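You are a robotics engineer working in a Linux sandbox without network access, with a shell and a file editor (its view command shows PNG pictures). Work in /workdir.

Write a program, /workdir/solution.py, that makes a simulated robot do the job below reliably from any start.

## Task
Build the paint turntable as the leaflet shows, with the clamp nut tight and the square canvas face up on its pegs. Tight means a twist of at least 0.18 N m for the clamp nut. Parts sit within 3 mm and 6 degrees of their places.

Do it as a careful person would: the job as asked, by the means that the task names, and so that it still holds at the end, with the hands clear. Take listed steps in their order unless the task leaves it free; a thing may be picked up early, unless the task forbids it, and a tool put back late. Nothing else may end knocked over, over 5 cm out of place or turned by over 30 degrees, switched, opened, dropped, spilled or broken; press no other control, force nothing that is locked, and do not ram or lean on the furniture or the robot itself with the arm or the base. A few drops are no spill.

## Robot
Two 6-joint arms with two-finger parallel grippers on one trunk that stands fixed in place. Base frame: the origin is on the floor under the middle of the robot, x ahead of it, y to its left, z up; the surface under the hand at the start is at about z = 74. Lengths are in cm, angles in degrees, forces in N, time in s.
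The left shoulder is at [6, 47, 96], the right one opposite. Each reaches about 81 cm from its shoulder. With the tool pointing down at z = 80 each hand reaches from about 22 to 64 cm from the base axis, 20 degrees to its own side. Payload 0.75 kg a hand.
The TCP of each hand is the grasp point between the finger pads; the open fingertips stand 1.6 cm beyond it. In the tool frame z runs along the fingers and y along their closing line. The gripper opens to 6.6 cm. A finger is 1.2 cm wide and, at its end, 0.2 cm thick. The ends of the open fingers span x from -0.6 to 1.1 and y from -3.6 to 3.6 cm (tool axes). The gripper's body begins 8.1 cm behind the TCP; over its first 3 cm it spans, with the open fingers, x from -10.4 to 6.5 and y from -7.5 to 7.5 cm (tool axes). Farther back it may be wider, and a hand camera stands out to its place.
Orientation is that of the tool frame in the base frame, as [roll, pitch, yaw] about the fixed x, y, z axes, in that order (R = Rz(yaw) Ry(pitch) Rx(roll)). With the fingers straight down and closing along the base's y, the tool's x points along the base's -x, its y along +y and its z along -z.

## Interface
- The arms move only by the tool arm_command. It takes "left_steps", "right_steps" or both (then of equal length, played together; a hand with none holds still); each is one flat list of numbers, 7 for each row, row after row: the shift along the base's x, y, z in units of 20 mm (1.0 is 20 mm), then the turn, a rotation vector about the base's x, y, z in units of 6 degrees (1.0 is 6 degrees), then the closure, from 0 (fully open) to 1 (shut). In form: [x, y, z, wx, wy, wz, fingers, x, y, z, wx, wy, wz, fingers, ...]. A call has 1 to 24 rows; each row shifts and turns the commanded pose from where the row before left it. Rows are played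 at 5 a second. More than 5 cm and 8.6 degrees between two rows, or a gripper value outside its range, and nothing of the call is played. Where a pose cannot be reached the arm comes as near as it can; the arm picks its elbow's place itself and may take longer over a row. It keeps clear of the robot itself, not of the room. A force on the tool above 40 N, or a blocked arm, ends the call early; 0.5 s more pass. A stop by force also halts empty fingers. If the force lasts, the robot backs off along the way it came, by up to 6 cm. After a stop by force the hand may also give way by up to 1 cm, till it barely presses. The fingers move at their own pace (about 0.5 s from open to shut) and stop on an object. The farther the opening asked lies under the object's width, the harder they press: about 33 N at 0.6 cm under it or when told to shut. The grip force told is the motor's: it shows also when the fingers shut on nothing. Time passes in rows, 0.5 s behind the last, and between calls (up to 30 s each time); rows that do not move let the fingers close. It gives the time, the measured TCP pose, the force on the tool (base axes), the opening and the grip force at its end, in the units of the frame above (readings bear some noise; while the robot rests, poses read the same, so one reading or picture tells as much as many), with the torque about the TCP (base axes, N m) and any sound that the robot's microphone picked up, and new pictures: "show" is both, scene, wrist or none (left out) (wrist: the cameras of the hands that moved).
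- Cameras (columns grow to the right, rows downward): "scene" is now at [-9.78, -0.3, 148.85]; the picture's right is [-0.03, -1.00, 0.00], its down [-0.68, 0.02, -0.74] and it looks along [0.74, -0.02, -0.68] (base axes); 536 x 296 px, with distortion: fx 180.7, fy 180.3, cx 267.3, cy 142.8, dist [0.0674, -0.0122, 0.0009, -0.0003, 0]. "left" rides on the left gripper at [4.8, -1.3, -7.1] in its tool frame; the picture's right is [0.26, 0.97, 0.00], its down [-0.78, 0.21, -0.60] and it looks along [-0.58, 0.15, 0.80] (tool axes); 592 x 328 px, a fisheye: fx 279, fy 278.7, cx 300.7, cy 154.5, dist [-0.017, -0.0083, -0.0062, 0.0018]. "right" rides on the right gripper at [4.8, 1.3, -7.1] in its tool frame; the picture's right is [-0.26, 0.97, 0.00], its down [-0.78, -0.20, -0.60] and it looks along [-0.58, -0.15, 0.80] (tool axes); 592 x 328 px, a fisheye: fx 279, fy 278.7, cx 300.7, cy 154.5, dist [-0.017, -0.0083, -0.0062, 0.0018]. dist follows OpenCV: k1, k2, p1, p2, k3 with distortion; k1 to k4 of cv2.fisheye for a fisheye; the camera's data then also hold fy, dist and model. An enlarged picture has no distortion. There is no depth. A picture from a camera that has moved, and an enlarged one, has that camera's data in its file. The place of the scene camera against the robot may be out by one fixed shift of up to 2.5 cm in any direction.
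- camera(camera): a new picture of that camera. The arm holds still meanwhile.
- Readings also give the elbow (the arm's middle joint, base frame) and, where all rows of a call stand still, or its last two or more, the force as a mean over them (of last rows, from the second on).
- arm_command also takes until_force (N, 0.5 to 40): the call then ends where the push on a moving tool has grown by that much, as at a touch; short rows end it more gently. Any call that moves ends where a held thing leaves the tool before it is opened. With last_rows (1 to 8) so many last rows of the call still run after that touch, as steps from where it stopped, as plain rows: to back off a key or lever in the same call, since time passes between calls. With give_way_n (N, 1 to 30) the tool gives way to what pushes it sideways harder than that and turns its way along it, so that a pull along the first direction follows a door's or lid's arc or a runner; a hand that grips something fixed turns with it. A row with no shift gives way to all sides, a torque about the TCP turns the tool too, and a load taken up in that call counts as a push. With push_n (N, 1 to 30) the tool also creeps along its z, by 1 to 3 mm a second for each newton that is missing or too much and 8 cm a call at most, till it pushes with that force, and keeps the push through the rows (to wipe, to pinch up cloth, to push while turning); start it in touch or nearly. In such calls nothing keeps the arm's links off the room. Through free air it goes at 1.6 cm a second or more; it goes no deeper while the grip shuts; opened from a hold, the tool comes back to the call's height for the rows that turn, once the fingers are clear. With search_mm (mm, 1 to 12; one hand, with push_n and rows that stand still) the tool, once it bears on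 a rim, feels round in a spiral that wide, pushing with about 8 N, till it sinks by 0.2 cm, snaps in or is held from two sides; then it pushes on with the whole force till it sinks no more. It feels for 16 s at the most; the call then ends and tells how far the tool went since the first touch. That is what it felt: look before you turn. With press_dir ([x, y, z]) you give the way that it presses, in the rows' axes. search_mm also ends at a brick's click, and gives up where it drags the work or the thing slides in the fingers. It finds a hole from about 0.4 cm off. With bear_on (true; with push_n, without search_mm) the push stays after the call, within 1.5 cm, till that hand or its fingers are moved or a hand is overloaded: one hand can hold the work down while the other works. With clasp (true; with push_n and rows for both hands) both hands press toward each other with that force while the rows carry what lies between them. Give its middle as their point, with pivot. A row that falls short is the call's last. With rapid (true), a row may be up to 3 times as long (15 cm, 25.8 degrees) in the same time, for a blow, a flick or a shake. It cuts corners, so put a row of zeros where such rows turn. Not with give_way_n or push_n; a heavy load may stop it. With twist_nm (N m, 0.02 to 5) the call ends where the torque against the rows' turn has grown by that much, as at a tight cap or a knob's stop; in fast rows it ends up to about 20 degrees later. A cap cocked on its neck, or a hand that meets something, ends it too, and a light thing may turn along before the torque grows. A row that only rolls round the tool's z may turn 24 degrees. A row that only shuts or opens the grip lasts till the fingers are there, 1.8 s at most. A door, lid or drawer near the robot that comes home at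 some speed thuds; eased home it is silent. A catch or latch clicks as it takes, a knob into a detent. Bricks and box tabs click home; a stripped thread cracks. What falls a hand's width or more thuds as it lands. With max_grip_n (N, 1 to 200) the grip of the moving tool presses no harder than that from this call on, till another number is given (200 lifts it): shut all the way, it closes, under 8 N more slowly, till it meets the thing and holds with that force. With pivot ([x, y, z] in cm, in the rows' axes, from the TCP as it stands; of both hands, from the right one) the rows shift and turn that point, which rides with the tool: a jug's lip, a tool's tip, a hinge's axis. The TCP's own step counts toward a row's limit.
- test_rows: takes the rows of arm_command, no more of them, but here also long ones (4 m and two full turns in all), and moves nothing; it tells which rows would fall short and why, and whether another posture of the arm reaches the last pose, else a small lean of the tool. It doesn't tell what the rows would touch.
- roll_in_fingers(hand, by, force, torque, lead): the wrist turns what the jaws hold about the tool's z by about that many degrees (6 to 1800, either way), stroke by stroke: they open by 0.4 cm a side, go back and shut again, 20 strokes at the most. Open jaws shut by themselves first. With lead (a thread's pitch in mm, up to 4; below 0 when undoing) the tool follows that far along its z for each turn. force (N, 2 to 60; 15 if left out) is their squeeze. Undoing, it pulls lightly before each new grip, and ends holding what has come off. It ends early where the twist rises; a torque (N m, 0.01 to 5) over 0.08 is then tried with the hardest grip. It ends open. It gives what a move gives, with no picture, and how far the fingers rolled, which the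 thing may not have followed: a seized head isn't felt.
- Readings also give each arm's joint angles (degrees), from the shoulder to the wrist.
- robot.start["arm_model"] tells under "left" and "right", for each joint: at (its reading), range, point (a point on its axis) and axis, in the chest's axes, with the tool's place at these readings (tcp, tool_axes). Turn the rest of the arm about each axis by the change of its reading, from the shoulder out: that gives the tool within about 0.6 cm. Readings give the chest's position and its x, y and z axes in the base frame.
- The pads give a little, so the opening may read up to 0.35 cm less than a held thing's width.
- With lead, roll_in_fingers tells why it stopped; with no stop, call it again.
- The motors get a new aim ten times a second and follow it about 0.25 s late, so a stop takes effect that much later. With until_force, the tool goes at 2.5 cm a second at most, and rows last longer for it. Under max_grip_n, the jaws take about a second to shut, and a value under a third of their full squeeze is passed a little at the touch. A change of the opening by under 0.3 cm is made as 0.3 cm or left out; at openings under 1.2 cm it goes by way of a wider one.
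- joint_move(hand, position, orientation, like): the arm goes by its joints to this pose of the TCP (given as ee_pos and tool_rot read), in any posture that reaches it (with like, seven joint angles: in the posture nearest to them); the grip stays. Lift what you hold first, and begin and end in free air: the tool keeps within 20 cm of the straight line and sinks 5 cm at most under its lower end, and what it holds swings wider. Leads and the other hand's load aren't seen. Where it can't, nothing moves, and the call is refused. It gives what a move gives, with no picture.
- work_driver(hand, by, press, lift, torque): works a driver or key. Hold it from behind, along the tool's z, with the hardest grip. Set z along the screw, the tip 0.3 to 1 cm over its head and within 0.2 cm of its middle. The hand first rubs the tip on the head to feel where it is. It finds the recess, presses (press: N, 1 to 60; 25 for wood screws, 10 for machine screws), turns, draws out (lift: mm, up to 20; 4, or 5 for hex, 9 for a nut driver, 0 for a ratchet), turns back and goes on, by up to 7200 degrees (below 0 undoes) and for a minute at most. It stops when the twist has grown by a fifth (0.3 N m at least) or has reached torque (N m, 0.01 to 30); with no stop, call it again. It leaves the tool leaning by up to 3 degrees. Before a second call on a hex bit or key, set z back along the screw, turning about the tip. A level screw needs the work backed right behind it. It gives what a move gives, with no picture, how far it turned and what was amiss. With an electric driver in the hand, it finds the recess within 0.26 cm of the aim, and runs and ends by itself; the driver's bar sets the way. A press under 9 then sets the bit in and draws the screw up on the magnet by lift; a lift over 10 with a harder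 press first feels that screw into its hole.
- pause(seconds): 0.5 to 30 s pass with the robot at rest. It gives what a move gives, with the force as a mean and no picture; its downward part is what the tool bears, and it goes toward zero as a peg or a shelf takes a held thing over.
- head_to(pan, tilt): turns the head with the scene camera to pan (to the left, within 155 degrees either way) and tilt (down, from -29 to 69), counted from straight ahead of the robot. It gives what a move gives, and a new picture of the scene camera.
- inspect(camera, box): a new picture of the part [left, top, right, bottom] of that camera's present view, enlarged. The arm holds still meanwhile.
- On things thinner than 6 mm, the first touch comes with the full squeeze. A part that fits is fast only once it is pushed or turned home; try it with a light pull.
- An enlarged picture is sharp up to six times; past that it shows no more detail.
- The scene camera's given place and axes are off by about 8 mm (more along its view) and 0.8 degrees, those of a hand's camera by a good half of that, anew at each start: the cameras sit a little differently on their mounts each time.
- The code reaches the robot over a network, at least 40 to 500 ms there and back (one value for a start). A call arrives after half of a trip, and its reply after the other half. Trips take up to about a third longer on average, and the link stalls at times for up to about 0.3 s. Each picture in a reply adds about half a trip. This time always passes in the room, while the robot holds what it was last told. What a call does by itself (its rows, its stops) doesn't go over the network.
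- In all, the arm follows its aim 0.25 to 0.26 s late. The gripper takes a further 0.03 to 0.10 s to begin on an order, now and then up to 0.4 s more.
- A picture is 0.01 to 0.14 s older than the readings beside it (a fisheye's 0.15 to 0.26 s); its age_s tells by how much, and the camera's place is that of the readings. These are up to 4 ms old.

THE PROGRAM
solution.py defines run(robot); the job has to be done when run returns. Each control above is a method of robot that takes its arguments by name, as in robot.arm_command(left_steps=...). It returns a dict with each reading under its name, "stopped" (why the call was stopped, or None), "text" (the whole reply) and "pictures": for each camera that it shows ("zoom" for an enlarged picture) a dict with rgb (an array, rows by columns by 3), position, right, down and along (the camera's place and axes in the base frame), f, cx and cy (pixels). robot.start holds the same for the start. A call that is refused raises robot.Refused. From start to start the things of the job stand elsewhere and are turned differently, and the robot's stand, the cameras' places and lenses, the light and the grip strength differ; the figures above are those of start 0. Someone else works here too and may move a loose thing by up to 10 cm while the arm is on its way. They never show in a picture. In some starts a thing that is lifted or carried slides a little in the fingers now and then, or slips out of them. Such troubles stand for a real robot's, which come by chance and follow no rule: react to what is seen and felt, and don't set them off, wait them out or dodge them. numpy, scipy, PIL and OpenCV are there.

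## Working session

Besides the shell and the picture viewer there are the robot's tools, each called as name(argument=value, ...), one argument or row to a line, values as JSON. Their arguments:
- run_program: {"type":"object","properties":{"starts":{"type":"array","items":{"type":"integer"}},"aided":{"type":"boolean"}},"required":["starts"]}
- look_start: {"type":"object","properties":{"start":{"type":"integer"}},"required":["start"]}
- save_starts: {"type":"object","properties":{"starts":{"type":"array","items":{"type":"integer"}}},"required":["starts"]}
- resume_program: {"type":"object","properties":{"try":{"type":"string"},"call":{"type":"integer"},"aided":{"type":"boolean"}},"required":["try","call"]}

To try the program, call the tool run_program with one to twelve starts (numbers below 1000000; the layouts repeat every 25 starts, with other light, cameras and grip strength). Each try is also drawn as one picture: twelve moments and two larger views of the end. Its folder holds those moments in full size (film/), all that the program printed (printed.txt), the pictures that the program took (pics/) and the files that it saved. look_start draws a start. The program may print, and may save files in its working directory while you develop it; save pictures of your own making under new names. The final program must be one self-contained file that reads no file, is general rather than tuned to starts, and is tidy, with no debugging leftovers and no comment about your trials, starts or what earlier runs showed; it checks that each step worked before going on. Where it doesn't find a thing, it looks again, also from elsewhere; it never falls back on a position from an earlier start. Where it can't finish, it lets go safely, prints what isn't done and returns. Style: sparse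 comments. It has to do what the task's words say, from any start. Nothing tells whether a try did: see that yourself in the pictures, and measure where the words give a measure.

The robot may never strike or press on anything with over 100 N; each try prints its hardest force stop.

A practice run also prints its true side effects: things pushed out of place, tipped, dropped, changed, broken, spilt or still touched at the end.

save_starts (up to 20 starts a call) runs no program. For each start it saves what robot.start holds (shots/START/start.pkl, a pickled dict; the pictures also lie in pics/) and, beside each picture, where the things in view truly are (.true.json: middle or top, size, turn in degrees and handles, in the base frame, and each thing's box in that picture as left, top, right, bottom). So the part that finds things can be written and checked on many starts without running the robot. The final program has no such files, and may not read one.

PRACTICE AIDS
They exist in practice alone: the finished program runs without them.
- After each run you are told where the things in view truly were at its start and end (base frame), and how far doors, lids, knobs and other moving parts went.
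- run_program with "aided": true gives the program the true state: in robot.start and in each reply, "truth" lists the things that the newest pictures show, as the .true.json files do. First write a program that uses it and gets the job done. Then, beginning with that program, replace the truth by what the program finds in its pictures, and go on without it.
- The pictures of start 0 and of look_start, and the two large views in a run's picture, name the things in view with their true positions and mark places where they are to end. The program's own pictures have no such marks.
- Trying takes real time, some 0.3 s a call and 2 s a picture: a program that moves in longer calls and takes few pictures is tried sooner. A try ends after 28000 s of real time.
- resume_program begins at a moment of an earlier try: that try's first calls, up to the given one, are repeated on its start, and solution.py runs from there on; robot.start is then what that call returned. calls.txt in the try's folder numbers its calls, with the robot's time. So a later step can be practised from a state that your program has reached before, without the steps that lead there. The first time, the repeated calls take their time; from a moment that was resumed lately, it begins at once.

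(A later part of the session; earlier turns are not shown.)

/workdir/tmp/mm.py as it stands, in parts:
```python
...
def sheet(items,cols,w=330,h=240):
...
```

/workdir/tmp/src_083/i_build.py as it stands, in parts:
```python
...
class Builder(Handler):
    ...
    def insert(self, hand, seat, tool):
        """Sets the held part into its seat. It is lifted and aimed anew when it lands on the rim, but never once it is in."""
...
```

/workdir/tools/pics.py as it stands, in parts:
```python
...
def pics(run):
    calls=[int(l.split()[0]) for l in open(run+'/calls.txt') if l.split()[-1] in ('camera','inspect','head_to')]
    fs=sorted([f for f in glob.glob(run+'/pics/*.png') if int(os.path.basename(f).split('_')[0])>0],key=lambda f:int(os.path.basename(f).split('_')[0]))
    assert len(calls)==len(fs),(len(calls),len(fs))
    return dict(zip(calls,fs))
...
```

run_program(
  starts=[242,249,256,263,270,277],
  aided=false,
)

```text
start 242: the program ran to its end; ended at 688 s after 363 calls; force stops 0; side effects: none; picture: runs/083_start242/film.png
truly, at the start (base frame, cm): thrust bearing middle [55.8, 29.0, 75.4], turned -133.0 degrees; turntable hub middle [43.7, 22.1, 77.5], turned 67.0 degrees; turntable arm middle [49.8, 21.0, 75.5], turned -90.0 degrees; turntable arm middle [63.9, 9.0, 75.1], turned -92.0 degrees; thick washer middle [58.9, 15.5, 75.1], turned 82.0 degrees; canvas peg middle [48.8, 8.9, 77.0], turned 112.0 degrees; canvas peg middle [50.6, 34.1, 77.0], turned -116.0 degrees; canvas peg middle [32.8, 44.1, 75.1], turned 171.0 degrees; canvas peg middle [28.0, 16.1, 76.1], turned 1.0 degrees; square canvas middle [45.8, -46.6, 82.5], turned -90.0 degrees; splash wall middle [45.8, -26.9, 80.4], turned 0.0 degrees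; splash wall middle [45.8, -31.4, 80.4], turned 0.0 degrees; splash wall middle [45.8, -35.9, 80.4], turned 0.0 degrees; splash wall middle [45.8, -40.4, 80.4], turned 0.0 degrees; clamp nut middle [43.2, 28.9, 75.5], turned 26.0 degrees; turntable base middle [45.8, -9.0, 77.2], turned -90.0 degrees
truly, at the end (base frame, cm): thrust bearing middle [45.8, -9.0, 77.2], turned 149.0 degrees; turntable hub middle [45.8, -9.0, 80.3], turned -35.0 degrees; turntable arm middle [50.3, 24.5, 75.5], turned -135.0 degrees; turntable arm middle [64.0, 9.0, 75.1], turned -91.0 degrees; thick washer middle [58.9, 15.5, 75.1], turned 81.0 degrees; canvas peg middle [48.8, 8.9, 77.0], turned 112.0 degrees; canvas peg middle [50.6, 34.1, 77.0], turned -116.0 degrees; canvas peg middle [32.8, 44.1, 75.1], turned 171.0 degrees; canvas peg middle [28.0, 16.1, 76.1], turned 1.0 degrees; square canvas middle [45.8, -46.6, 82.5], turned -90.0 degrees; splash wall middle [45.8, -26.8, 80.4], turned 0.0 degrees; splash wall middle [45.8, -31.3, 80.4], turned 0.0 degrees; splash wall middle [45.8, -35.8, 80.4], turned 0.0 degrees; splash wall middle [45.8, -40.3, 80.4], turned 0.0 degrees; clamp nut middle [43.2, 28.9, 75.5], turned 26.0 degrees
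Setback: the yellow arm is not where it was
Setback: the yellow arm is not where it was
Setback: the yellow arm is not where it was
Setback: the yellow arm is not where it was
Setback: the yellow arm is not where it was
Setback: the yellow arm is not where it was
Setback: the yellow arm is not where it was
Setback: the yellow arm is not where it was
Setback: the yellow arm is not where it was
Not done: the yellow arm is not fitted; the blue arm is not fitted; the washer is not fitted; the clamp nut is not tight; the pegs are not all in; the canvas is not on its pegs; the far wall is not in; the right wall is not in; the left wall is not in; the near wall is not in; the canvas is not in the middle.

start 249: the program ran to its end; ended at 1370 s after 798 calls; force stops 0; side effects: none; picture: runs/083_start249/film.png
truly, at the start (base frame, cm): thrust bearing middle [30.6, 9.0, 75.4], turned -171.0 degrees; turntable hub middle [62.7, 18.6, 77.5], turned -136.0 degrees; turntable arm middle [49.8, 21.0, 75.5], turned -90.0 degrees; turntable arm middle [42.9, 18.7, 75.5], turned -70.0 degrees; thick washer middle [63.1, 25.3, 75.0], turned -66.0 degrees; canvas peg middle [28.1, 17.9, 76.1], turned -6.0 degrees; canvas peg middle [54.3, 16.6, 77.0], turned -22.0 degrees; canvas peg middle [29.2, 27.5, 77.0], turned -44.0 degrees; canvas peg middle [42.7, 30.5, 77.0], turned 180.0 degrees; square canvas middle [45.8, -46.6, 82.5], turned -90.0 degrees; splash wall middle [45.8, -26.9, 80.4], turned 0.0 degrees; splash wall middle [45.8, -31.4, 80.4], turned 0.0 degrees; splash wall middle [45.8, -35.9, 80.4], turned 0.0 degrees; splash wall middle [45.8, -40.4, 80.4], turned 0.0 degrees; clamp nut middle [47.7, 35.5, 75.4], turned 137.0 degrees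; turntable base middle [45.8, -9.0, 77.2], turned -90.0 degrees
truly, at the end (base frame, cm): thrust bearing middle [45.8, -9.0, 77.2], turned -164.0 degrees; turntable hub middle [45.8, -9.0, 80.3], turned 131.0 degrees; turntable arm middle [45.8, -9.0, 80.8], turned -135.0 degrees; turntable arm middle [45.8, -9.0, 80.8], turned 136.0 degrees; thick washer middle [45.8, -9.0, 81.6], turned 110.0 degrees; canvas peg middle [50.3, -4.5, 82.4], turned -22.0 degrees; canvas peg middle [50.4, -13.5, 82.4], turned 127.0 degrees; canvas peg middle [41.2, -4.5, 82.4], turned 0.0 degrees; canvas peg middle [41.3, -13.6, 82.4], turned -117.0 degrees; square canvas middle [45.8, -9.0, 84.4], turned -179.0 degrees; splash wall middle [32.9, -8.9, 81.6], turned 90.0 degrees; splash wall middle [45.7, 3.8, 81.6], turned 0.0 degrees; splash wall middle [45.9, -21.7, 81.6], turned 0.0 degrees; splash wall middle [58.7, -9.0, 81.6], turned 90.0 degrees; clamp nut middle [45.8, -9.0, 82.5], turned 148.0 degrees
The turntable is built.

start 256: the program ran to its end; ended at 1753 s after 904 calls; force stops 0; side effects: none; picture: runs/083_start256/film.png
truly, at the start (base frame, cm): thrust bearing middle [30.5, 41.1, 75.0], turned 23.0 degrees; turntable hub middle [42.7, 43.2, 76.5], turned 12.0 degrees; turntable arm middle [63.5, 30.5, 75.2], turned 91.0 degrees; turntable arm middle [56.8, 26.0, 75.5], turned -90.0 degrees; thick washer middle [54.2, 38.3, 75.1], turned 166.0 degrees; canvas peg middle [28.3, 18.8, 76.1], turned -52.0 degrees; canvas peg middle [47.5, 15.0, 77.0], turned -120.0 degrees; canvas peg middle [28.1, 35.5, 76.1], turned -130.0 degrees; canvas peg middle [49.5, 32.3, 77.0], turned -140.0 degrees; square canvas middle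 [45.8, -41.6, 82.5], turned -90.0 degrees; splash wall middle [45.8, -21.9, 80.4], turned 0.0 degrees; splash wall middle [45.8, -26.4, 80.4], turned 0.0 degrees; splash wall middle [45.8, -30.9, 80.4], turned 0.0 degrees; splash wall middle [45.8, -35.4, 80.4], turned 0.0 degrees; clamp nut middle [45.8, 27.1, 75.5], turned -169.0 degrees; turntable base middle [45.8, -4.0, 77.2], turned -90.0 degrees
truly, at the end (base frame, cm): turntable hub middle [45.8, -4.0, 80.3], turned 132.0 degrees; turntable arm middle [45.8, -4.0, 80.8], turned 46.0 degrees; turntable arm middle [45.8, -4.0, 80.8], turned 136.0 degrees; canvas peg middle [50.4, -8.4, 82.4], turned -179.0 degrees; canvas peg middle [50.2, 0.6, 82.4], turned 41.0 degrees; canvas peg middle [41.2, 0.4, 82.4], turned 145.0 degrees; square canvas middle [45.7, -4.1, 84.4], turned -178.0 degrees; splash wall middle [33.1, -4.1, 81.6], turned 90.0 degrees; splash wall middle [45.9, 8.8, 81.6], turned 0.0 degrees; splash wall middle [58.7, -4.1, 81.6], turned 90.0 degrees; splash wall middle [45.9, -16.7, 81.6], turned 0.0 degrees
Setback: the left arm was stopped: stopped in row 4 (left hand): the held thing left the tool; the commanded pose is now the measured one
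The turntable is built.

start 263: the program ran to its end; ended at 1396 s after 810 calls; force stops 0; side effects: none; picture: runs/083_start263/film.png
truly, at the start (base frame, cm): thrust bearing middle [42.4, 14.9, 75.4], turned 85.0 degrees; turntable hub middle [43.5, 32.9, 77.5], turned 174.0 degrees; turntable arm middle [68.1, 26.6, 75.4], turned -96.0 degrees; turntable arm middle [49.5, 26.0, 75.5], turned -3.0 degrees; thick washer middle [48.9, 15.6, 75.1], turned 87.0 degrees; canvas peg middle [41.1, 40.9, 76.1], turned -93.0 degrees; canvas peg middle [50.0, 31.1, 77.0], turned 105.0 degrees; canvas peg middle [34.3, 15.0, 77.0], turned 53.0 degrees; canvas peg middle [58.7, 39.8, 77.0], turned 10.0 degrees; square canvas middle [50.8, -41.6, 82.5], turned -90.0 degrees; splash wall middle [50.8, -21.9, 80.4], turned 0.0 degrees; splash wall middle [50.8, -26.4, 80.4], turned 0.0 degrees; splash wall middle [50.8, -30.9, 80.4], turned 0.0 degrees; splash wall middle [50.8, -35.4, 80.4], turned 0.0 degrees; clamp nut middle [46.8, 39.1, 75.5], turned -37.0 degrees; turntable base middle [50.8, -4.0, 77.2], turned -90.0 degrees
truly, at the end (base frame, cm): thrust bearing middle [50.8, -4.0, 77.2], turned 87.0 degrees; turntable hub middle [50.8, -4.0, 80.3], turned -48.0 degrees; turntable arm middle [50.8, -4.0, 80.8], turned -133.0 degrees; turntable arm middle [50.8, -4.0, 80.8], turned 136.0 degrees; thick washer middle [50.8, -4.0, 81.6], turned -43.0 degrees; canvas peg middle [46.4, -8.6, 82.4], turned -137.0 degrees; canvas peg middle [55.2, 0.6, 82.4], turned 17.0 degrees; canvas peg middle [46.2, 0.4, 82.4], turned 86.0 degrees; canvas peg middle [55.4, -8.4, 82.4], turned -148.0 degrees; square canvas middle [50.6, -4.1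, 84.4], turned -179.0 degrees; splash wall middle [37.9, -4.1, 81.6], turned 90.0 degrees; splash wall middle [50.8, 8.9, 81.6], turned 0.0 degrees; splash wall middle [50.9, -16.9, 81.6], turned 0.0 degrees; splash wall middle [63.7, -4.0, 81.6], turned 90.0 degrees; clamp nut middle [50.8, -4.0, 82.5], turned -145.0 degrees
The turntable is built.

start 270: the program ran to its end; ended at 871 s after 361 calls; force stops 0; side effects: none; picture: runs/083_start270/film.png
truly, at the start (base frame, cm): thrust bearing middle [49.6, 16.1, 75.4], turned 99.0 degrees; turntable hub middle [44.7, 23.6, 77.5], turned 0.0 degrees; turntable arm middle [54.6, 36.4, 75.5], turned 97.0 degrees; turntable arm middle [61.8, 26.0, 75.5], turned -90.0 degrees; thick washer middle [54.6, 17.9, 75.1], turned -110.0 degrees; canvas peg middle [36.1, 23.4, 76.0], turned -157.0 degrees; canvas peg middle [33.2, 7.0, 76.2], turned 93.0 degrees; canvas peg middle [66.3, 24.5, 77.0], turned -121.0 degrees; canvas peg middle [62.4, 13.5, 77.0], turned -82.0 degrees; square canvas middle [50.8, -41.6, 82.5], turned -90.0 degrees; splash wall middle [50.8, -21.9, 80.4], turned 0.0 degrees; splash wall middle [50.8, -26.4, 80.4], turned 0.0 degrees; splash wall middle [50.8, -30.9, 80.4], turned 0.0 degrees; splash wall middle [50.8, -35.4, 80.4], turned 0.0 degrees; clamp nut middle [41.9, 38.5, 75.5], turned 66.0 degrees; turntable base middle [50.8, -4.0, 77.2], turned -90.0 degrees
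truly, at the end (base frame, cm): turntable hub middle [50.8, -4.0, 80.3], turned 35.0 degrees; turntable arm middle [55.0, 37.4, 76.1], turned 126.0 degrees; turntable arm middle [61.9, 26.0, 75.5], turned -90.0 degrees; thick washer middle [54.6, 17.9, 75.1], turned -110.0 degrees; canvas peg middle [36.1, 23.4, 76.0], turned -157.0 degrees; canvas peg middle [33.2, 7.0, 76.2], turned 93.0 degrees; canvas peg middle [66.3, 24.5, 77.0], turned -121.0 degrees; canvas peg middle [62.4, 13.5, 77.0], turned -81.0 degrees; square canvas middle [50.8, -41.6, 82.5], turned -90.0 degrees; splash wall middle [50.8, -21.8, 80.4], turned 0.0 degrees; splash wall middle [50.8, -26.3, 80.4], turned 0.0 degrees; splash wall middle [50.8, -30.8, 80.4], turned 0.0 degrees; splash wall middle [50.8, -35.3, 80.4], turned 0.0 degrees; clamp nut middle [41.9, 38.5, 75.5], turned 66.0 degrees
Setback: the left arm was stopped: stopped in row 4 (left hand): the held thing left the tool; the commanded pose is now the measured one
Setback: the yellow arm is not where it was
Setback: the yellow arm is not where it was
Setback: the yellow arm is not where it was
Setback: the yellow arm is not where it was
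Setback: the yellow arm is not where it was
Setback: the yellow arm is not where it was
Setback: the yellow arm is not where it was
Setback: the yellow arm is not where it was
Not done: the yellow arm is not fitted; the blue arm is not fitted; the washer is not fitted; the clamp nut is not tight; the pegs are not all in; the canvas is not on its pegs; the far wall is not in; the right wall is not in; the left wall is not in; the near wall is not in; the canvas is not in the middle.

start 277: the program ran to its end; ended at 2414 s after 1264 calls; force stops 0; side effects: none; picture: runs/083_start277/film.png
truly, at the start (base frame, cm): thrust bearing middle [45.0, 27.4, 75.4], turned 21.0 degrees; turntable hub middle [51.7, 27.4, 77.5], turned -104.0 degrees; turntable arm middle [59.8, 29.8, 75.5], turned -74.0 degrees; turntable arm middle [68.6, 23.9, 75.5], turned 96.0 degrees; thick washer middle [38.3, 38.5, 74.9], turned -24.0 degrees; canvas peg middle [49.1, 36.3, 77.0], turned -147.0 degrees; canvas peg middle [37.9, 1.1, 76.1], turned -142.0 degrees; canvas peg middle [43.3, 14.4, 77.0], turned 55.0 degrees; canvas peg middle [45.5, 40.7, 76.1], turned -66.0 degrees; square canvas middle [55.8, -41.5, 82.5], turned -90.0 degrees; splash wall middle [55.8, -21.8, 80.4], turned 0.0 degrees; splash wall middle [55.8, -26.3, 80.4], turned 0.0 degrees; splash wall middle [55.8, -30.8, 80.4], turned 0.0 degrees; splash wall middle [55.8, -35.3, 80.4], turned 0.0 degrees; clamp nut middle [38.3, 26.5, 75.4], turned 154.0 degrees; turntable base middle [55.8, -4.0, 77.2], turned -90.0 degrees
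truly, at the end (base frame, cm): thrust bearing middle [55.8, -4.0, 77.2], turned 130.0 degrees; turntable hub middle [55.8, -4.0, 80.3], turned 132.0 degrees; turntable arm middle [55.8, -4.0, 80.8], turned -44.0 degrees; turntable arm middle [55.8, -4.0, 80.8], turned 46.0 degrees; thick washer middle [55.9, -4.0, 81.6], turned 163.0 degrees; canvas peg middle [61.6, -17.2, 77.3], turned 161.0 degrees; canvas peg middle [66.1, 4.5, 77.3], turned -147.0 degrees; canvas peg middle [51.3, 0.4, 82.4], turned 133.0 degrees; canvas peg middle [60.5, -8.4, 82.4], turned -149.0 degrees; square canvas middle [55.8, -41.6, 82.5], turned -90.0 degrees; splash wall middle [55.8, -21.7, 80.4], turned 0.0 degrees; splash wall middle [55.8, -26.2, 80.4], turned 0.0 degrees; splash wall middle [55.8, -30.7, 80.4], turned 0.0 degrees; splash wall middle [55.8, -35.2, 80.4], turned 0.0 degrees; clamp nut middle [55.8, -4.0, 82.5], turned -126.0 degrees
Setback: the thrust bearing is not where it was
Setback: the thrust bearing is not to be found
Setback: the left hand cannot get there
Setback: the peg did not stay in its place
Setback: the peg did not stay in its place
Setback: the peg did not stay in its place
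Setback: the peg is not where it was
Setback: the peg is out of reach
Setback: the peg is out of reach
Setback: the peg is out of reach
Setback: the peg is out of reach
Setback: the peg is out of reach
Not done: the pegs are not all in; the canvas is not on its pegs; the far wall is not in; the right wall is not in; the left wall is not in; the near wall is not in; the canvas is not in the middle.
```

```bash
cd /workdir; cat tmp/mm.py; cat tools/some.py | head -30; for s in 242 270; do echo == $s; wc -l runs/083_start$s/calls.txt; ls runs/083_start$s/pics | wc -l; done; sed -n 150,215p runs/083_start242/calls.txt | cut -c1-150
```

```text
import sys,cv2,numpy as np
sys.path.insert(0,'/workdir')
from tools.pics import pics
def sheet(items,cols,w=330,h=240):
    ims=[]
    for run,ns in items:
        p=pics(run)
        for n in (ns if isinstance(ns,list) else [k for k in p if ns[0]<=k<=ns[1]]):
            im=cv2.imread(p[n]); s=min(w/im.shape[1],h/im.shape[0]); im=cv2.resize(im,None,fx=s,fy=s,interpolation=cv2.INTER_AREA)
            im=(255*(im/255.)**0.75).astype(np.uint8)
            im=np.pad(im,((0,h-im.shape[0]),(0,w-im.shape[1]),(0,0))); cv2.putText(im,str(n),(4,18),0,0.6,(0,255,255),2); ims.append(im)
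    ims+=[ims[0]*0]*(-len(ims)%cols)
    cv2.imwrite('/workdir/tmp/m.png',np.vstack([np.hstack(ims[i:i+cols]) for i in range(0,len(ims),cols)]))
"""python tools/some.py RUN cols scale n n n ...: montage of these calls' pictures -> tmp/m.png"""
import sys,cv2
sys.path.insert(0,'/workdir')
from tools.pics import pics
from tools.mont import mont
p=pics(sys.argv[1]); ims=[]
for n in map(int,sys.argv[4:]):
    im=cv2.imread(p[n]); h,w=im.shape[:2]; s=min(500/w,360/h)
    im=cv2.resize(im,None,fx=s,fy=s,interpolation=cv2.INTER_AREA); cv2.putText(im,str(n),(50,30),0,1,(0,255,255),2); ims.append(im)
mont(ims,'tmp/m.png',int(sys.argv[2]),float(sys.argv[3]))
== 242
363 runs/083_start242/calls.txt
280
== 270
361 runs/083_start270/calls.txt
298
150 283.1 s arm_command
151 285.6 s arm_command
152 286.8 s arm_command
153 288.9 s arm_command
154 289.1 s inspect
155 294.7 s arm_command
156 294.9 s camera
157 295.1 s inspect
158 297.5 s arm_command
159 298.9 s arm_command
160 300.4 s arm_command
161 300.6 s camera
162 300.9 s inspect
163 303.0 s arm_command
164 304.7 s arm_command
165 306.2 s arm_command
166 307.8 s arm_command
167 309.3 s arm_command
168 310.8 s arm_command
169 312.2 s arm_command
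170 313.7 s arm_command
171 315.3 s arm_command
172 315.5 s camera
173 315.7 s inspect
174 318.0 s arm_command
175 319.4 s arm_command
176 319.6 s camera
177 319.9 s inspect
178 322.0 s arm_command
179 323.5 s arm_command
180 325.0 s arm_command
181 326.4 s arm_command
182 328.1 s arm_command
183 328.3 s camera
184 328.6 s inspect
185 330.9 s arm_command
186 332.4 s arm_command
187 332.5 s camera
188 332.8 s inspect
189 335.1 s arm_command
190 336.6 s arm_command
191 338.0 s arm_command
192 339.5 s arm_command
193 341.0 s arm_command
194 342.7 s arm_command
195 344.2 s arm_command
196 345.6 s arm_command
197 347.1 s arm_command
198 348.6 s arm_command
199 348.8 s camera
200 349.1 s inspect
201 351.0 s arm_command
202 352.5 s arm_command
203 354.0 s arm_command
204 356.1 s arm_command
205 356.2 s camera
206 356.5 s inspect
207 357.2 s camera
208 357.8 s inspect
209 364.0 s arm_command
210 369.4 s arm_command
211 374.9 s arm_command
212 377.2 s arm_command
213 377.4 s camera
214 381.4 s arm_command
215 381.6 s camera
```

View /workdir/runs/083_start242/film.png

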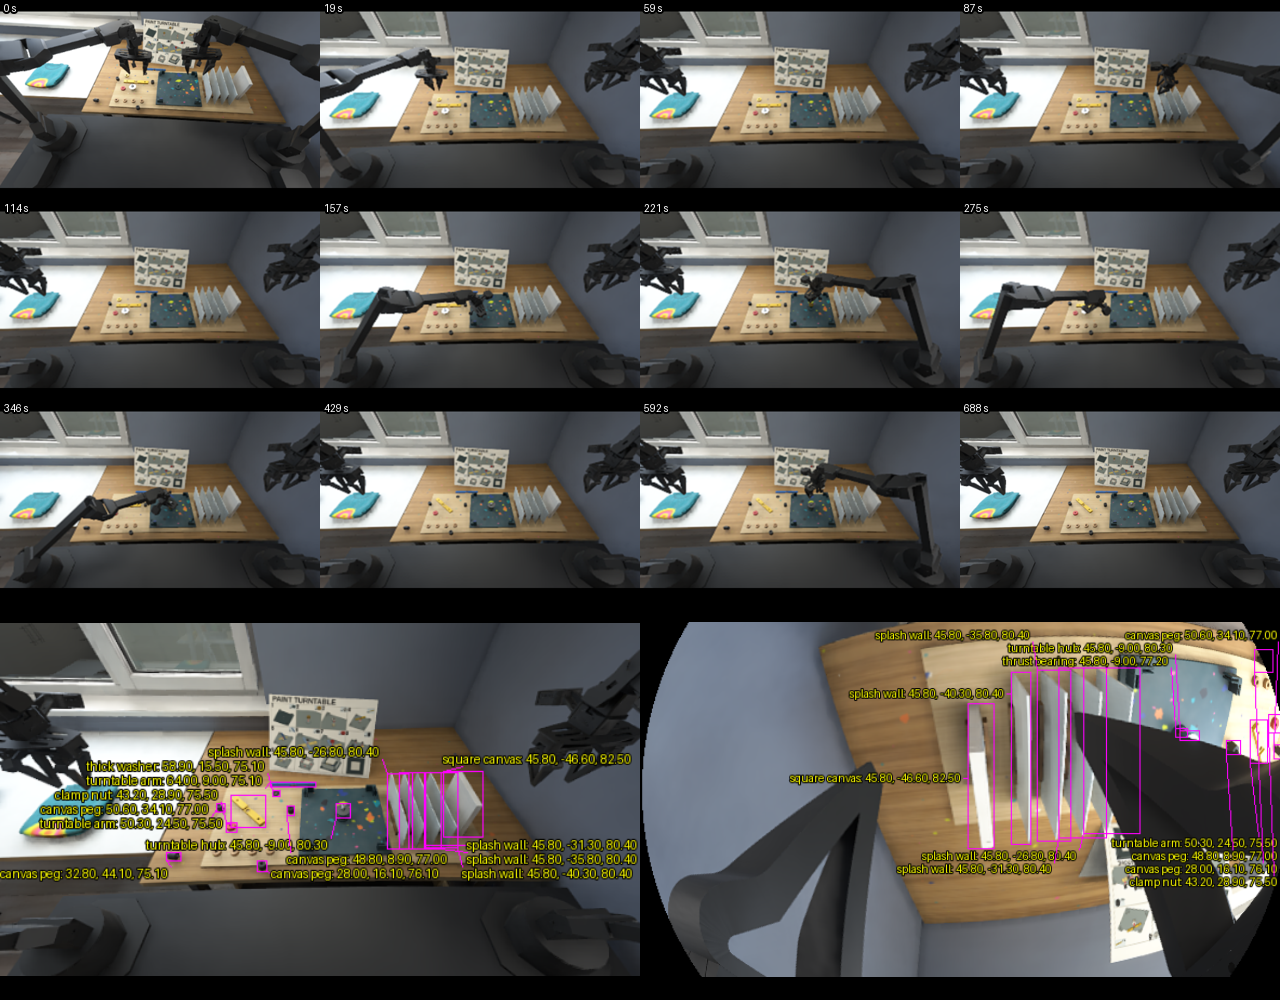

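```bash
cd /workdir && sed -n 210,250p runs/083_start242/calls.txt | awk '{printf "%s:%s ", $1, $4}'; echo; python - <<'EOF'
import sys; sys.path.insert(0,'tmp')
from mm import *
p=pics('083_start242') if False else pics('runs/083_start242')
print([ (k,v.split('/')[-1]) for k,v in p.items() if 205<k<250])
EOF
cat tools/pics.py; cat src/d_wfind.py
```

```text
210:arm_command 211:arm_command 212:arm_command 213:camera 214:arm_command 215:camera 216:arm_command 217:camera 218:arm_command 219:arm_command 220:arm_command 221:arm_command 222:camera 223:arm_command 224:camera 225:arm_command 226:arm_command 227:arm_command 228:arm_command 229:arm_command 230:camera 231:pause 232:arm_command 233:arm_command 234:pause 235:arm_command 236:inspect 237:arm_command 238:camera 239:inspect 240:arm_command 241:inspect 242:inspect 243:inspect 244:inspect 245:arm_command 246:camera 247:pause 248:arm_command 249:arm_command 250:pause 
[(206, '240_zoom.png'), (207, '241_left.png'), (208, '242_zoom.png'), (213, '248_left.png'), (215, '250_left.png'), (217, '253_left.png'), (222, '258_left.png'), (224, '260_left.png'), (230, '267_left.png'), (236, '273_zoom.png'), (238, '275_right.png'), (239, '276_zoom.png'), (241, '279_zoom.png'), (242, '280_zoom.png'), (243, '281_zoom.png'), (244, '282_zoom.png'), (246, '284_left.png')]
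"""python tools/pics.py RUN FROM TO [filter] [cols] [scale]: montage of the pictures taken in these calls -> tmp/m.png"""
import sys,glob,os,cv2
sys.path.insert(0,'/workdir')
from tools.mont import mont
def pics(run):
    calls=[int(l.split()[0]) for l in open(run+'/calls.txt') if l.split()[-1] in ('camera','inspect','head_to')]
    fs=sorted([f for f in glob.glob(run+'/pics/*.png') if int(os.path.basename(f).split('_')[0])>0],key=lambda f:int(os.path.basename(f).split('_')[0]))
    assert len(calls)==len(fs),(len(calls),len(fs))
    return dict(zip(calls,fs))
if __name__=='__main__':
    run,a,b=sys.argv[1],int(sys.argv[2]),int(sys.argv[3]); flt=(sys.argv[4] if len(sys.argv)>4 else 'left,right').split(',')
    ims=[]
    for n,f in pics(run).items():
        if a<=n<=b and any(k in os.path.basename(f) for k in flt):
            im=cv2.imread(f); cv2.putText(im,str(n),(60,30),0,1,(0,255,255),2); ims.append(im)
    print(len(ims)); mont(ims,'tmp/m.png',int(sys.argv[5]) if len(sys.argv)>5 else 3,float(sys.argv[6]) if len(sys.argv)>6 else 0.7)
# ---------------------------------------------------------------- finding loose parts

class Ground:
    """The table, the board on it and the base's plate."""

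    def __init__(self, board):
        self.board = self.base = board

    def height(self, points):
        on_board = (np.abs(apply(inv(self.board), points)[..., :2]) < BOARD_MODEL.bounds.hi[:2]).all(-1)
        on_plate = (np.abs(apply(inv(self.base), points)[..., :2]) < PLATE_MODEL.bounds.hi[:2]).all(-1)
        return np.where(on_plate, BOARD + PLATE, np.where(on_board, BOARD, TABLE))

    def dropped(self, kind, T):
        points = apply(T, kind.cloud)
        return shifted(T, EZ * (self.height(points) - points[:, 2]).max())

    def slopes(self, place):
        """The tilts that a step in the ground may give a thing lying near it."""
        ways = circle(0 * EZ, 1.0, 0.2)[:, :3]
        downhill = -(self.height(place + 2.4 * ways) - BOARD) @ ways
        if np.linalg.norm(downhill) < 0.1:
            return [np.eye(3)]
        return [turn(np.cross(EZ, unit(downhill)) * a * DEG) for a in (0, 18, 36)]

    def landed(self, T, ray):
        """A level part moved along a line of sight to the nearest ground that can carry its middle."""
        ways = [ray / ray[2] * (z - T[2, 3]) for z in (TABLE, BOARD, BOARD + PLATE)]
        ways = [way for way in ways if abs(way[2]) < 1.5
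                and np.isclose(self.height(T[:3, 3] + way + lattice(0.5, 0.5, 0.5, 0)), T[2, 3] + way[2]).any()]
        way = min(ways or [0 * ray], key=np.linalg.norm)
        return shifted(T, way * (1 - 0.08 / max(abs(way[2]), 0.08)))


def bluest_square(view):
    """Roughly where the base stands: its plate is bluer than the wood round it."""
    x, y = np.meshgrid(np.arange(15, 95, 0.5), np.arange(-50, 45, 0.5), indexing="ij")
    top = view.sample(view.rgb, view.pixels(np.stack([x, y, np.full_like(x, BOARD + PLATE)], -1))).astype(np.float32) + 8
    blue = np.log(top[..., 2] / top[..., 0]).clip(-0.3, 0.2)
    best = (2 * cv2.blur(blue, (58, 58)) - 1.5 * cv2.blur(blue, (72, 72))).argmax()
    return pose([x.flat[best], y.flat[best], BOARD])


class Plan:
    """A picture laid flat on the level of the loose parts."""

    def __init__(self, view, centre, halves, ground, screen, step=0.12):
        self.view, self.ground, self.screen, self.step, self.level = view, ground, screen, step, BOARD + 1.3
        self.origin = np.r_[np.asarray(centre)[:2] - halves, self.level]
        x, y = np.meshgrid(*[np.arange(0, 2 * h, step) for h in halves], indexing="ij")
        points = self.origin + np.stack([x, y, 0 * x], -1)
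        uv = view.pixels(points)
        self.known = view.usable(uv) & ((points - view.T[:3, 3]) @ view.T[:3, 2] > 1)
        self.known &= (np.abs(apply(inv(ground.board), points)[..., :2] - [20, 0]) < [42, 58.5]).all(-1)
        self.known[self.known] = ~screen.hides(points[self.known], view.T[:3, 3])
        logs = np.log(cv2.GaussianBlur(view.rgb.astype(np.float32), (0, 0), 0.7) + 6)
        wood = (np.abs(logs[..., 0] - logs[..., 2] - 0.42) < 0.25) & (view.blind == 0)
        bright = np.median(logs[..., 1][wood]) if wood.mean() > 0.03 else np.median(logs[..., 1]) + 0.5
        r, g, b = np.moveaxis(view.sample(logs, uv), -1, 0)
        self.colour = r - g, b - g, g - bright, ramp(np.exp(g), 240, 258)

    def cells(self, points):
        eye = self.view.T[:3, 3]
        return ((eye + (points - eye) * (self.level - eye[2]) / (points[:, 2:] - eye[2])) - self.origin)[:, :2] / self.step

    def at(self, cell, z):
        eye = self.view.T[:3, 3]
        return eye + (self.origin + np.r_[cell, 0] * self.step - eye) * (z - eye[2]) / (self.level - eye[2])

    def match(self, share, kind, T, scope):
        """Shifts a part's silhouette to where its colour fills it and is missing round it."""
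        outlines = [self.cells(apply(T, piece.corners)) for piece in kind.solid.pieces]
        lo = np.floor(np.vstack(outlines).min(0)).astype(int) - 5
        size = np.ceil(np.vstack(outlines).max(0)).astype(int) + 5 - lo
        inside = np.zeros(size, np.uint8)
        for outline in outlines:
            cv2.fillConvexPoly(inside, cv2.convexHull(np.rint((outline - lo)[:, ::-1] * 8).astype(np.int32)), 1, shift=3)
        rim = cv2.dilate(inside, cv2.getStructuringElement(cv2.MORPH_ELLIPSE, (9, 9))) - inside
        n = int(scope / self.step)
        patch = cv2.warpAffine(share, np.float32([[1, 0, n - lo[1]], [0, 1, n - lo[0]]]), tuple(int(k) for k in size[::-1] + 2 * n),
                               flags=cv2.INTER_NEAREST, borderValue=0.3)
        score = cv2.matchTemplate(patch, (inside / inside.sum() - rim / rim.sum()).astype(np.float32), cv2.TM_CCORR)
        middle = apply(T, kind.middle)
        cell = self.cells(middle[None])[0] + np.unravel_index(score.argmax(), score.shape) - n
        return score.max(), shifted(T, self.at(cell, middle[2]) - middle)

    def stand(self, kind, cell, R):
        """The pose of a part that rests on the ground and has its middle in line with a cell."""
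        T = pose(self.at(cell, self.level) - R @ kind.middle, R)
        for _ in range(2):
            T = pose(self.at(cell, apply(self.ground.dropped(kind, T), kind.middle)[2]) - R @ kind.middle, R)
        return T

    def share(self, kind):
        return np.where(self.known, COLOURS[kind.colour](*self.colour), 0.3).astype(np.float32)

    def track(self, thing, scope):
        """Finds a part near its known pose by its outline, whatever lies behind it."""
        kind, slack = thing.kind, int(self.view.f[0] / 150) + 1
        starts = search(self.view, kind.solid, [thing.T], lattice(0.1, scope, scope, 0), slack, 2, self.screen)
        if kind.long:
            shifts = lattice(0.15, 4, scope, 0) @ thing.T[:3, :3].T
            starts += search(self.view, kind.solid, [thing.T @ spin(a * DEG) for a in (-3, 0, 3)], shifts, slack, 4, self.screen)
        fit = max((self.fit(kind, T) for T in starts + [thing.T]), key=lambda f: f.score)
        return Thing(kind, fit.T, fit.score * self.filling(kind, fit.T) * min(2 * fit.seen, 1))

    def filling(self, kind, T):
        """How much of a part at T shows its colour."""
        cells = self.cells(apply(T, kind.middle + 0.75 * (kind.cloud - kind.middle)))
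        return self.view.sample(self.share(kind), cells[None, :, ::-1]).mean()

    def find(self, kind, most=8):
        share = self.share(kind)
        width = (3.5 if kind.long else 0.55 * kind.radius) / self.step
        blob = cv2.GaussianBlur(share * self.known, (0, 0), width) - 0.7 * cv2.GaussianBlur(share * self.known, (0, 0), 2.5 * width)
        peaks = np.argwhere((blob == cv2.dilate(blob, np.ones((15, 15)))) & (blob > (0.03 if kind.long else 0.12)))
        found = []
        for cell in sorted(peaks, key=lambda cell: -blob[tuple(cell)])[:most]:
            slopes = [np.eye(3)] if kind.long else self.ground.slopes(self.at(cell, self.level))
            tried = [self.match(share, kind, self.stand(kind, cell, S @ R), 4 if kind.long else 1.2)
                     for R in kind.rests for S in slopes]
            best = sorted(tried, key=lambda item: -item[0])[:2 if kind.long else 6]
            if kind.long and len(self.ground.slopes(best[0][1][:3, 3])) > 1:
                best += [(best[0][0], best[0][1] @ pose(R=turn(EX * roll * DEG))) for roll in (-25, 25)]
            starts = [T for score, T in best + tried[:1] if score > max(0.22, best[0][0] - 0.25)]
            if starts and kind is HUB:
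                starts += self.outlined(kind, cell, slopes)
            fits = [self.refine(share, kind, T) for T in starts]
            found += sorted(fits, key=lambda thing: -thing.score)[:1]
        return [thing for thing in found if thing.score > 0.18]

    def outlined(self, kind, cell, slopes):
        """The resting poses near a cell that lay most of a part's outline on edges."""
        rests = np.array([turn(EZ * a * DEG) @ R for R in kind.rests for a in (0, 10)])
        return [T for some in np.array_split(rests, 6)
                for T in search(self.view, kind.solid, [self.stand(kind, cell, S @ R) for R in some for S in slopes],
                                lattice(0.15, 1.8, 1.8, 0), int(0.17 * self.scale(self.at(cell, self.level))) + 1, 2, self.screen)]

    def scale(self, point):
        return self.view.f[0] / np.linalg.norm(point - self.view.T[:3, 3])

    def fit(self, kind, T):
        reach = int(np.clip(0.35 * self.scale(T[:3, 3]), 3, 12))
        fit = Fit([self.view], kind.solid, T, [0.5, 0.5, 0.2, 0.1, 0.1, 0.2], (reach, 3), screen=self.screen)
        if fit.T[2, 2] > 0.995 and not (kind.long and np.linalg.norm(T[:3, 3] - self.view.T[:3, 3]) < 30):
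            fit.T = self.ground.landed(fit.T, fit.T[:3, 3] - self.view.T[:3, 3])
        return fit

    def refine(self, share, kind, T):
        fit = self.fit(kind, self.stand(kind, self.cells(apply(T, kind.middle)[None])[0], T[:3, :3]))
        odd = min(angle_between(fit.T[:3, 2], R[:, 2]) for R in kind.rests) > 12 * DEG
        likely = 1.0 if fit.T[2, 2] > 0.98 else 0.8 if odd and not kind.long else 0.9
        filling = self.match(share, kind, fit.T, 0)[0]
        if kind is HUB:  # it mirrors the wood, so its outline counts for more than its colour
            filling = ramp(fit.score, 0.2, 0.75) * np.sqrt(max(filling, 0))
        return Thing(kind, fit.T, likely * fit.score * filling)


def mistaken(thing, others, view):
    """Whether a weak finding is only another part of a like colour, seen along the same line."""
    alike = ("dark", "metal") if thing.kind.colour in ("dark", "metal") else (thing.kind.colour,)
    return thing.score < 0.6 and any(Group([(a.kind.solid, a.T)]).hides(b.middle[None], view.T[:3, 3])[0]
                                     for other in others if other.kind.colour in alike for a, b in ((thing, other), (other, thing)))


def sort_out(found, wanted, view):
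    """The best of the findings that neither overlap nor exceed the kit's count."""
    kept = []
    for thing in sorted(found, key=lambda thing: -thing.score):
        free = all(a.kind.solid.distance(apply(inv(a.T), b.middle[None]))[0] > 0.8
                   for other in kept for a, b in ((thing, other), (other, thing)))
        if free and not mistaken(thing, kept, view) and sum(other.kind is thing.kind for other in kept) < wanted(thing.kind):
            kept.append(thing)
    return kept
```

```bash
cd /workdir && python - <<'EOF'
import sys; sys.path.insert(0,'tmp')
from mm import *
sheet([('runs/083_start242',[213,215,217,222,224,230,246]+[k for k in pics('runs/083_start242') if 255<k<275 and 'left' in pics('runs/083_start242')[k]][:1])],3,500,280)
EOF
ls runs/083_start242/pics | sed -n 200,215p; cat runs/083_start242/pics/267_left.json
```

```text
319_left.png
325_zoom.json
325_zoom.png
327_right.json
327_right.png
328_zoom.json
328_zoom.png
331_zoom.json
331_zoom.png
332_zoom.json
332_zoom.png
333_zoom.json
333_zoom.png
334_zoom.json
334_zoom.png
336_left.json
{"position": [40.22, 12.67, 86.8], "right": [-0.8544, 0.4856, -0.1849], "down": [0.0271, 0.3969, 0.9175], "along": [0.5189, 0.7789, -0.3523], "f": 279.0, "cx": 300.7, "cy": 154.5, "fy": 278.7, "dist": [-0.017, -0.0083, -0.0062, 0.0018], "model": "fisheye", "age_s": 0.224}
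```

View /workdir/tmp/m.png

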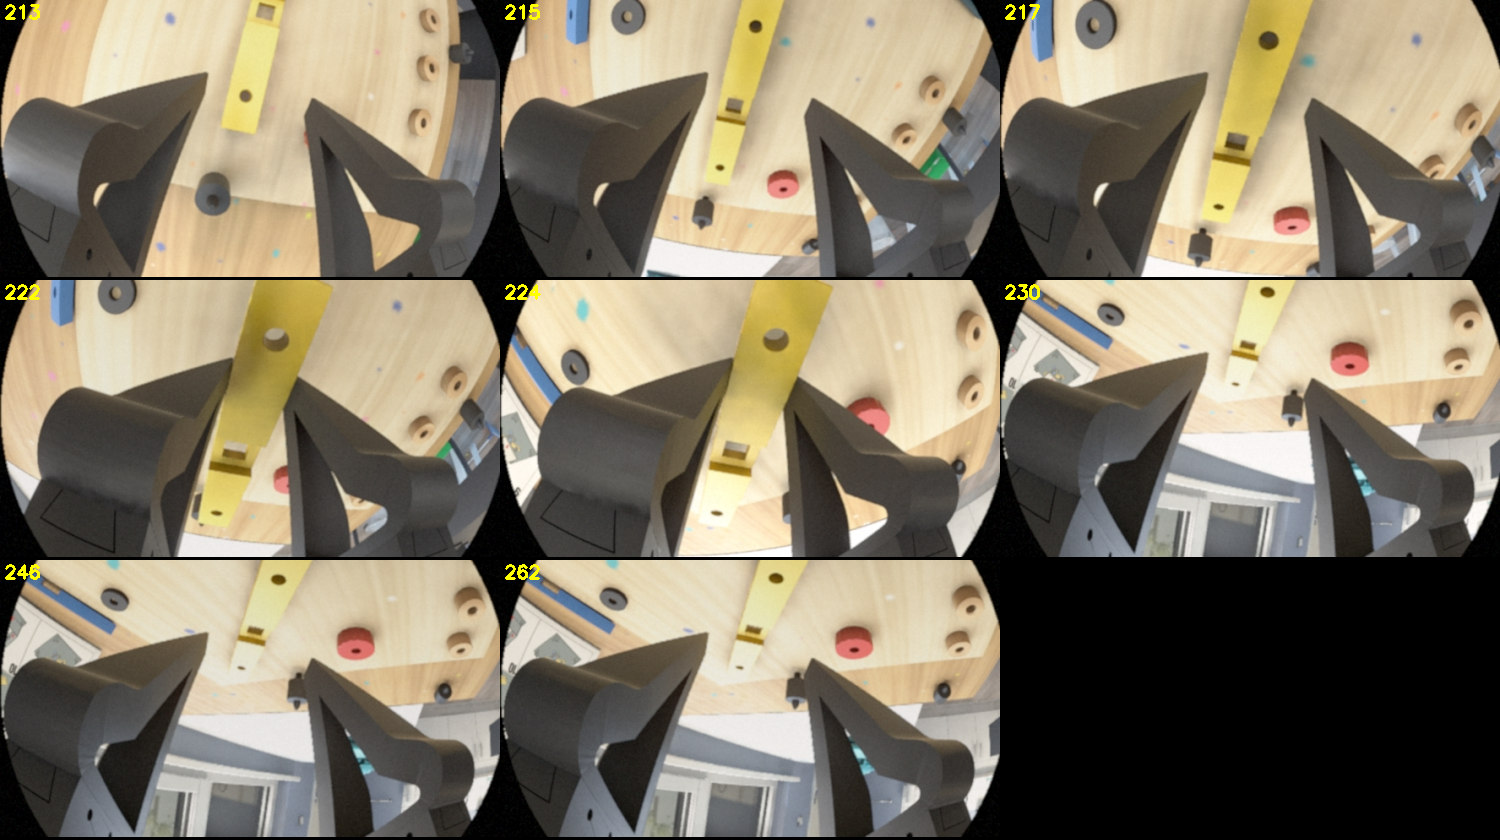

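```bash
cd /workdir && python - <<'EOF'
import sys; sys.path.insert(0,'tmp')
from mm import *
p=pics('runs/083_start270')
ks=[k for k in p if 'left' in p[k] and k>180]
print(ks)
sheet([('runs/083_start270',ks[:12])],3,500,280)
EOF
grep -n "COLOURS" -A12 src/c_models.py | head -40; sed -n 125,166p src/c_models.py
```

```text
[194, 199, 203, 205, 207, 209, 223, 239, 242, 258, 261, 277, 280, 296, 299, 315, 318, 334, 337, 353, 356]
92:COLOURS = {
93-    "yellow": lambda r, b, light, glare: ramp(b - 0.28 * glare, -0.42, -0.6) * ramp(r + 0.1 * glare, -0.03, 0.05) * ramp(r, 0.55, 0.4),
94-    "blue": lambda r, b, light, glare: ramp(r - 0.05 * glare, -0.1, -0.22) * ramp(b + 0.25 * glare, 0.14, 0.26),
95-    "red": lambda r, b, light, glare: ramp(r, 0.3, 0.48) * ramp(b, -0.36, -0.2) * ramp(b, 0.3, 0.15),
96-    "dark": lambda r, b, light, glare: (ramp(r - b + 0.25 * (light + 0.6).clip(-1, 0), 0.34, 0.18) * ramp(r, -0.16, -0.07)
97-                                        * ramp(light, -0.15, -0.45)),
98-    "metal": lambda r, b, light, glare: (ramp(r - b + 0.15 * glare, 0.27, 0.13) * ramp(r, -0.15, -0.07)
99-                                         * (0.5 + 0.5 * ramp(light, -0.7, -0.3))),
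100-}
101-
102-
103-FINGERTIP = np.array([0.2, 0, 1.7])
104-PAD = np.array([(x, 0, z) for z in np.linspace(0.3, 1.7, 15) for x in np.linspace(0.36 * z - 0.91, 0.88 - 0.105 * z, 9)])
        self.colour, self.fold, self.count, self.clarity = colour, fold, count, clarity
        self.middle = (solid.bounds.lo + solid.bounds.hi) / 2
        self.radius = solid.bounds.hi[0]
        self.long = self.radius > 5
        self.lever = (3, 3, 3) if colour else (0.7 * self.radius, 0.7 * self.radius, self.radius)
        self.cloud = solid.cloud(0.8)
        self.feet = np.outer([-1, 1], EX) * self.radius * (width < 1)
        self.turns = [spin(a) for a in np.linspace(0, 2 * np.pi, fold or 24, endpoint=False)]
        headings = np.arange(0, 180, 5) if self.long else np.arange(0, 360, 20)
        self.rests = [turn(EZ * a * DEG) @ turn(EX * tilt * DEG) for tilt in rests for a in (headings if tilt or self.long else [0])]

    def nearest(self, goal, T):
        """Of the poses that look like goal, the one closest to T."""
        if not self.fold:
            return pose(goal[:3, 3], swing(T[:3, 2], goal[:3, 2]) @ T[:3, :3])
        return min((goal @ S for S in self.turns), key=lambda G: np.linalg.norm(offset(G, T)[3:]))


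LEANS = range(-30, 51, 8)
ARM_GRASPS = [grasp(lean, 0, ARM_HEIGHT, 0.18, along) for lean in LEANS for along in (-4.5, -2.9, 2.9, 4.5)]
EDGE_GRASPS = [pose(CANVAS_HEIGHT / 2 * EZ, turn(EX * side * np.pi / 2)) @ grasp(lean, 5.6, 7.2, 0, along)
               for lean in range(-40, 41, 10) for along in (-2, 0, 2) for side in (-1, 1)]
BEARING = Kind("thrust bearing", BEARING_MODEL, 3.2, [grasp(lean, 0, 1.0, 0.18) for lean in LEANS], "yellow")
HUB = Kind("hub", HUB_MODEL, 4.8, [grasp(lean, 1.95, FLANGE, 0.5) for lean in range(-62, 71, 8)], "metal",
           rests=(0, 65.3, 127), clarity=0.35)
YELLOW = Kind("yellow arm", YELLOW_MODEL, 2.4, ARM_GRASPS, "yellow", 2, clarity=0.52)
BLUE = Kind("blue arm", BLUE_MODEL, 2.4, ARM_GRASPS, "blue", 2, clarity=0.52)
WASHER = Kind("washer", WASHER_MODEL, 2.8, [grasp(lean, 0, 0.5, 0.06) for lean in LEANS], "dark", clarity=0.42)
NUT = Kind("clamp nut", NUT_MODEL, 3.2, [grasp(lean, 0, 1.3, 0.25) for lean in LEANS], "red")
PEG = Kind("peg", PEG_MODEL, 2.32, [grasp(lean, 1.4, SHOULDER, 1.4) for lean in range(-46, 100, 8)], "dark",
           rests=(0, 90), count=4, clarity=0.38)
CANVAS = Kind("canvas", CANVAS_MODEL, CANVAS_HEIGHT, EDGE_GRASPS, fold=4)
WALL = Kind("wall", WALL_MODEL, 0.3, [grasp(lean, 9.4, 10.8, 0, along) for lean in range(-32, 41, 8) for along in (-3, 0)],
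            fold=2, count=4)
LOOSE, ARMS, THREADED = (BEARING, HUB, YELLOW, BLUE, WASHER, NUT, PEG), (YELLOW, BLUE), (WASHER, NUT)
SLANTING_GRASPS = {kind: [grasp(lean, 0, height, 0.05) for lean in range(54, 90, 3)]
                   for kind, height in ((BEARING, 1.0), (WASHER, 0.5), (NUT, 1.3))}
SLANTING_GRASPS[HUB] = [grasp(side * lean, 1.95, FLANGE, -9) for lean in range(78, 179, 10) for side in (1, -1)]
SLANTING_GRASPS[PEG] = [grasp(lean, 1.4, SHOULDER, -9) for lean in range(108, 309, 10)]
END_GRASPS = [[face @ grasp(lean, 0, 1.0, 0.25) for lean in (-80, -72, -64, 66, 74, 82, 90)]
              for face in (pose(EZ * PIN, turn(EX * np.pi)), pose(EZ * SHOULDER))]
```

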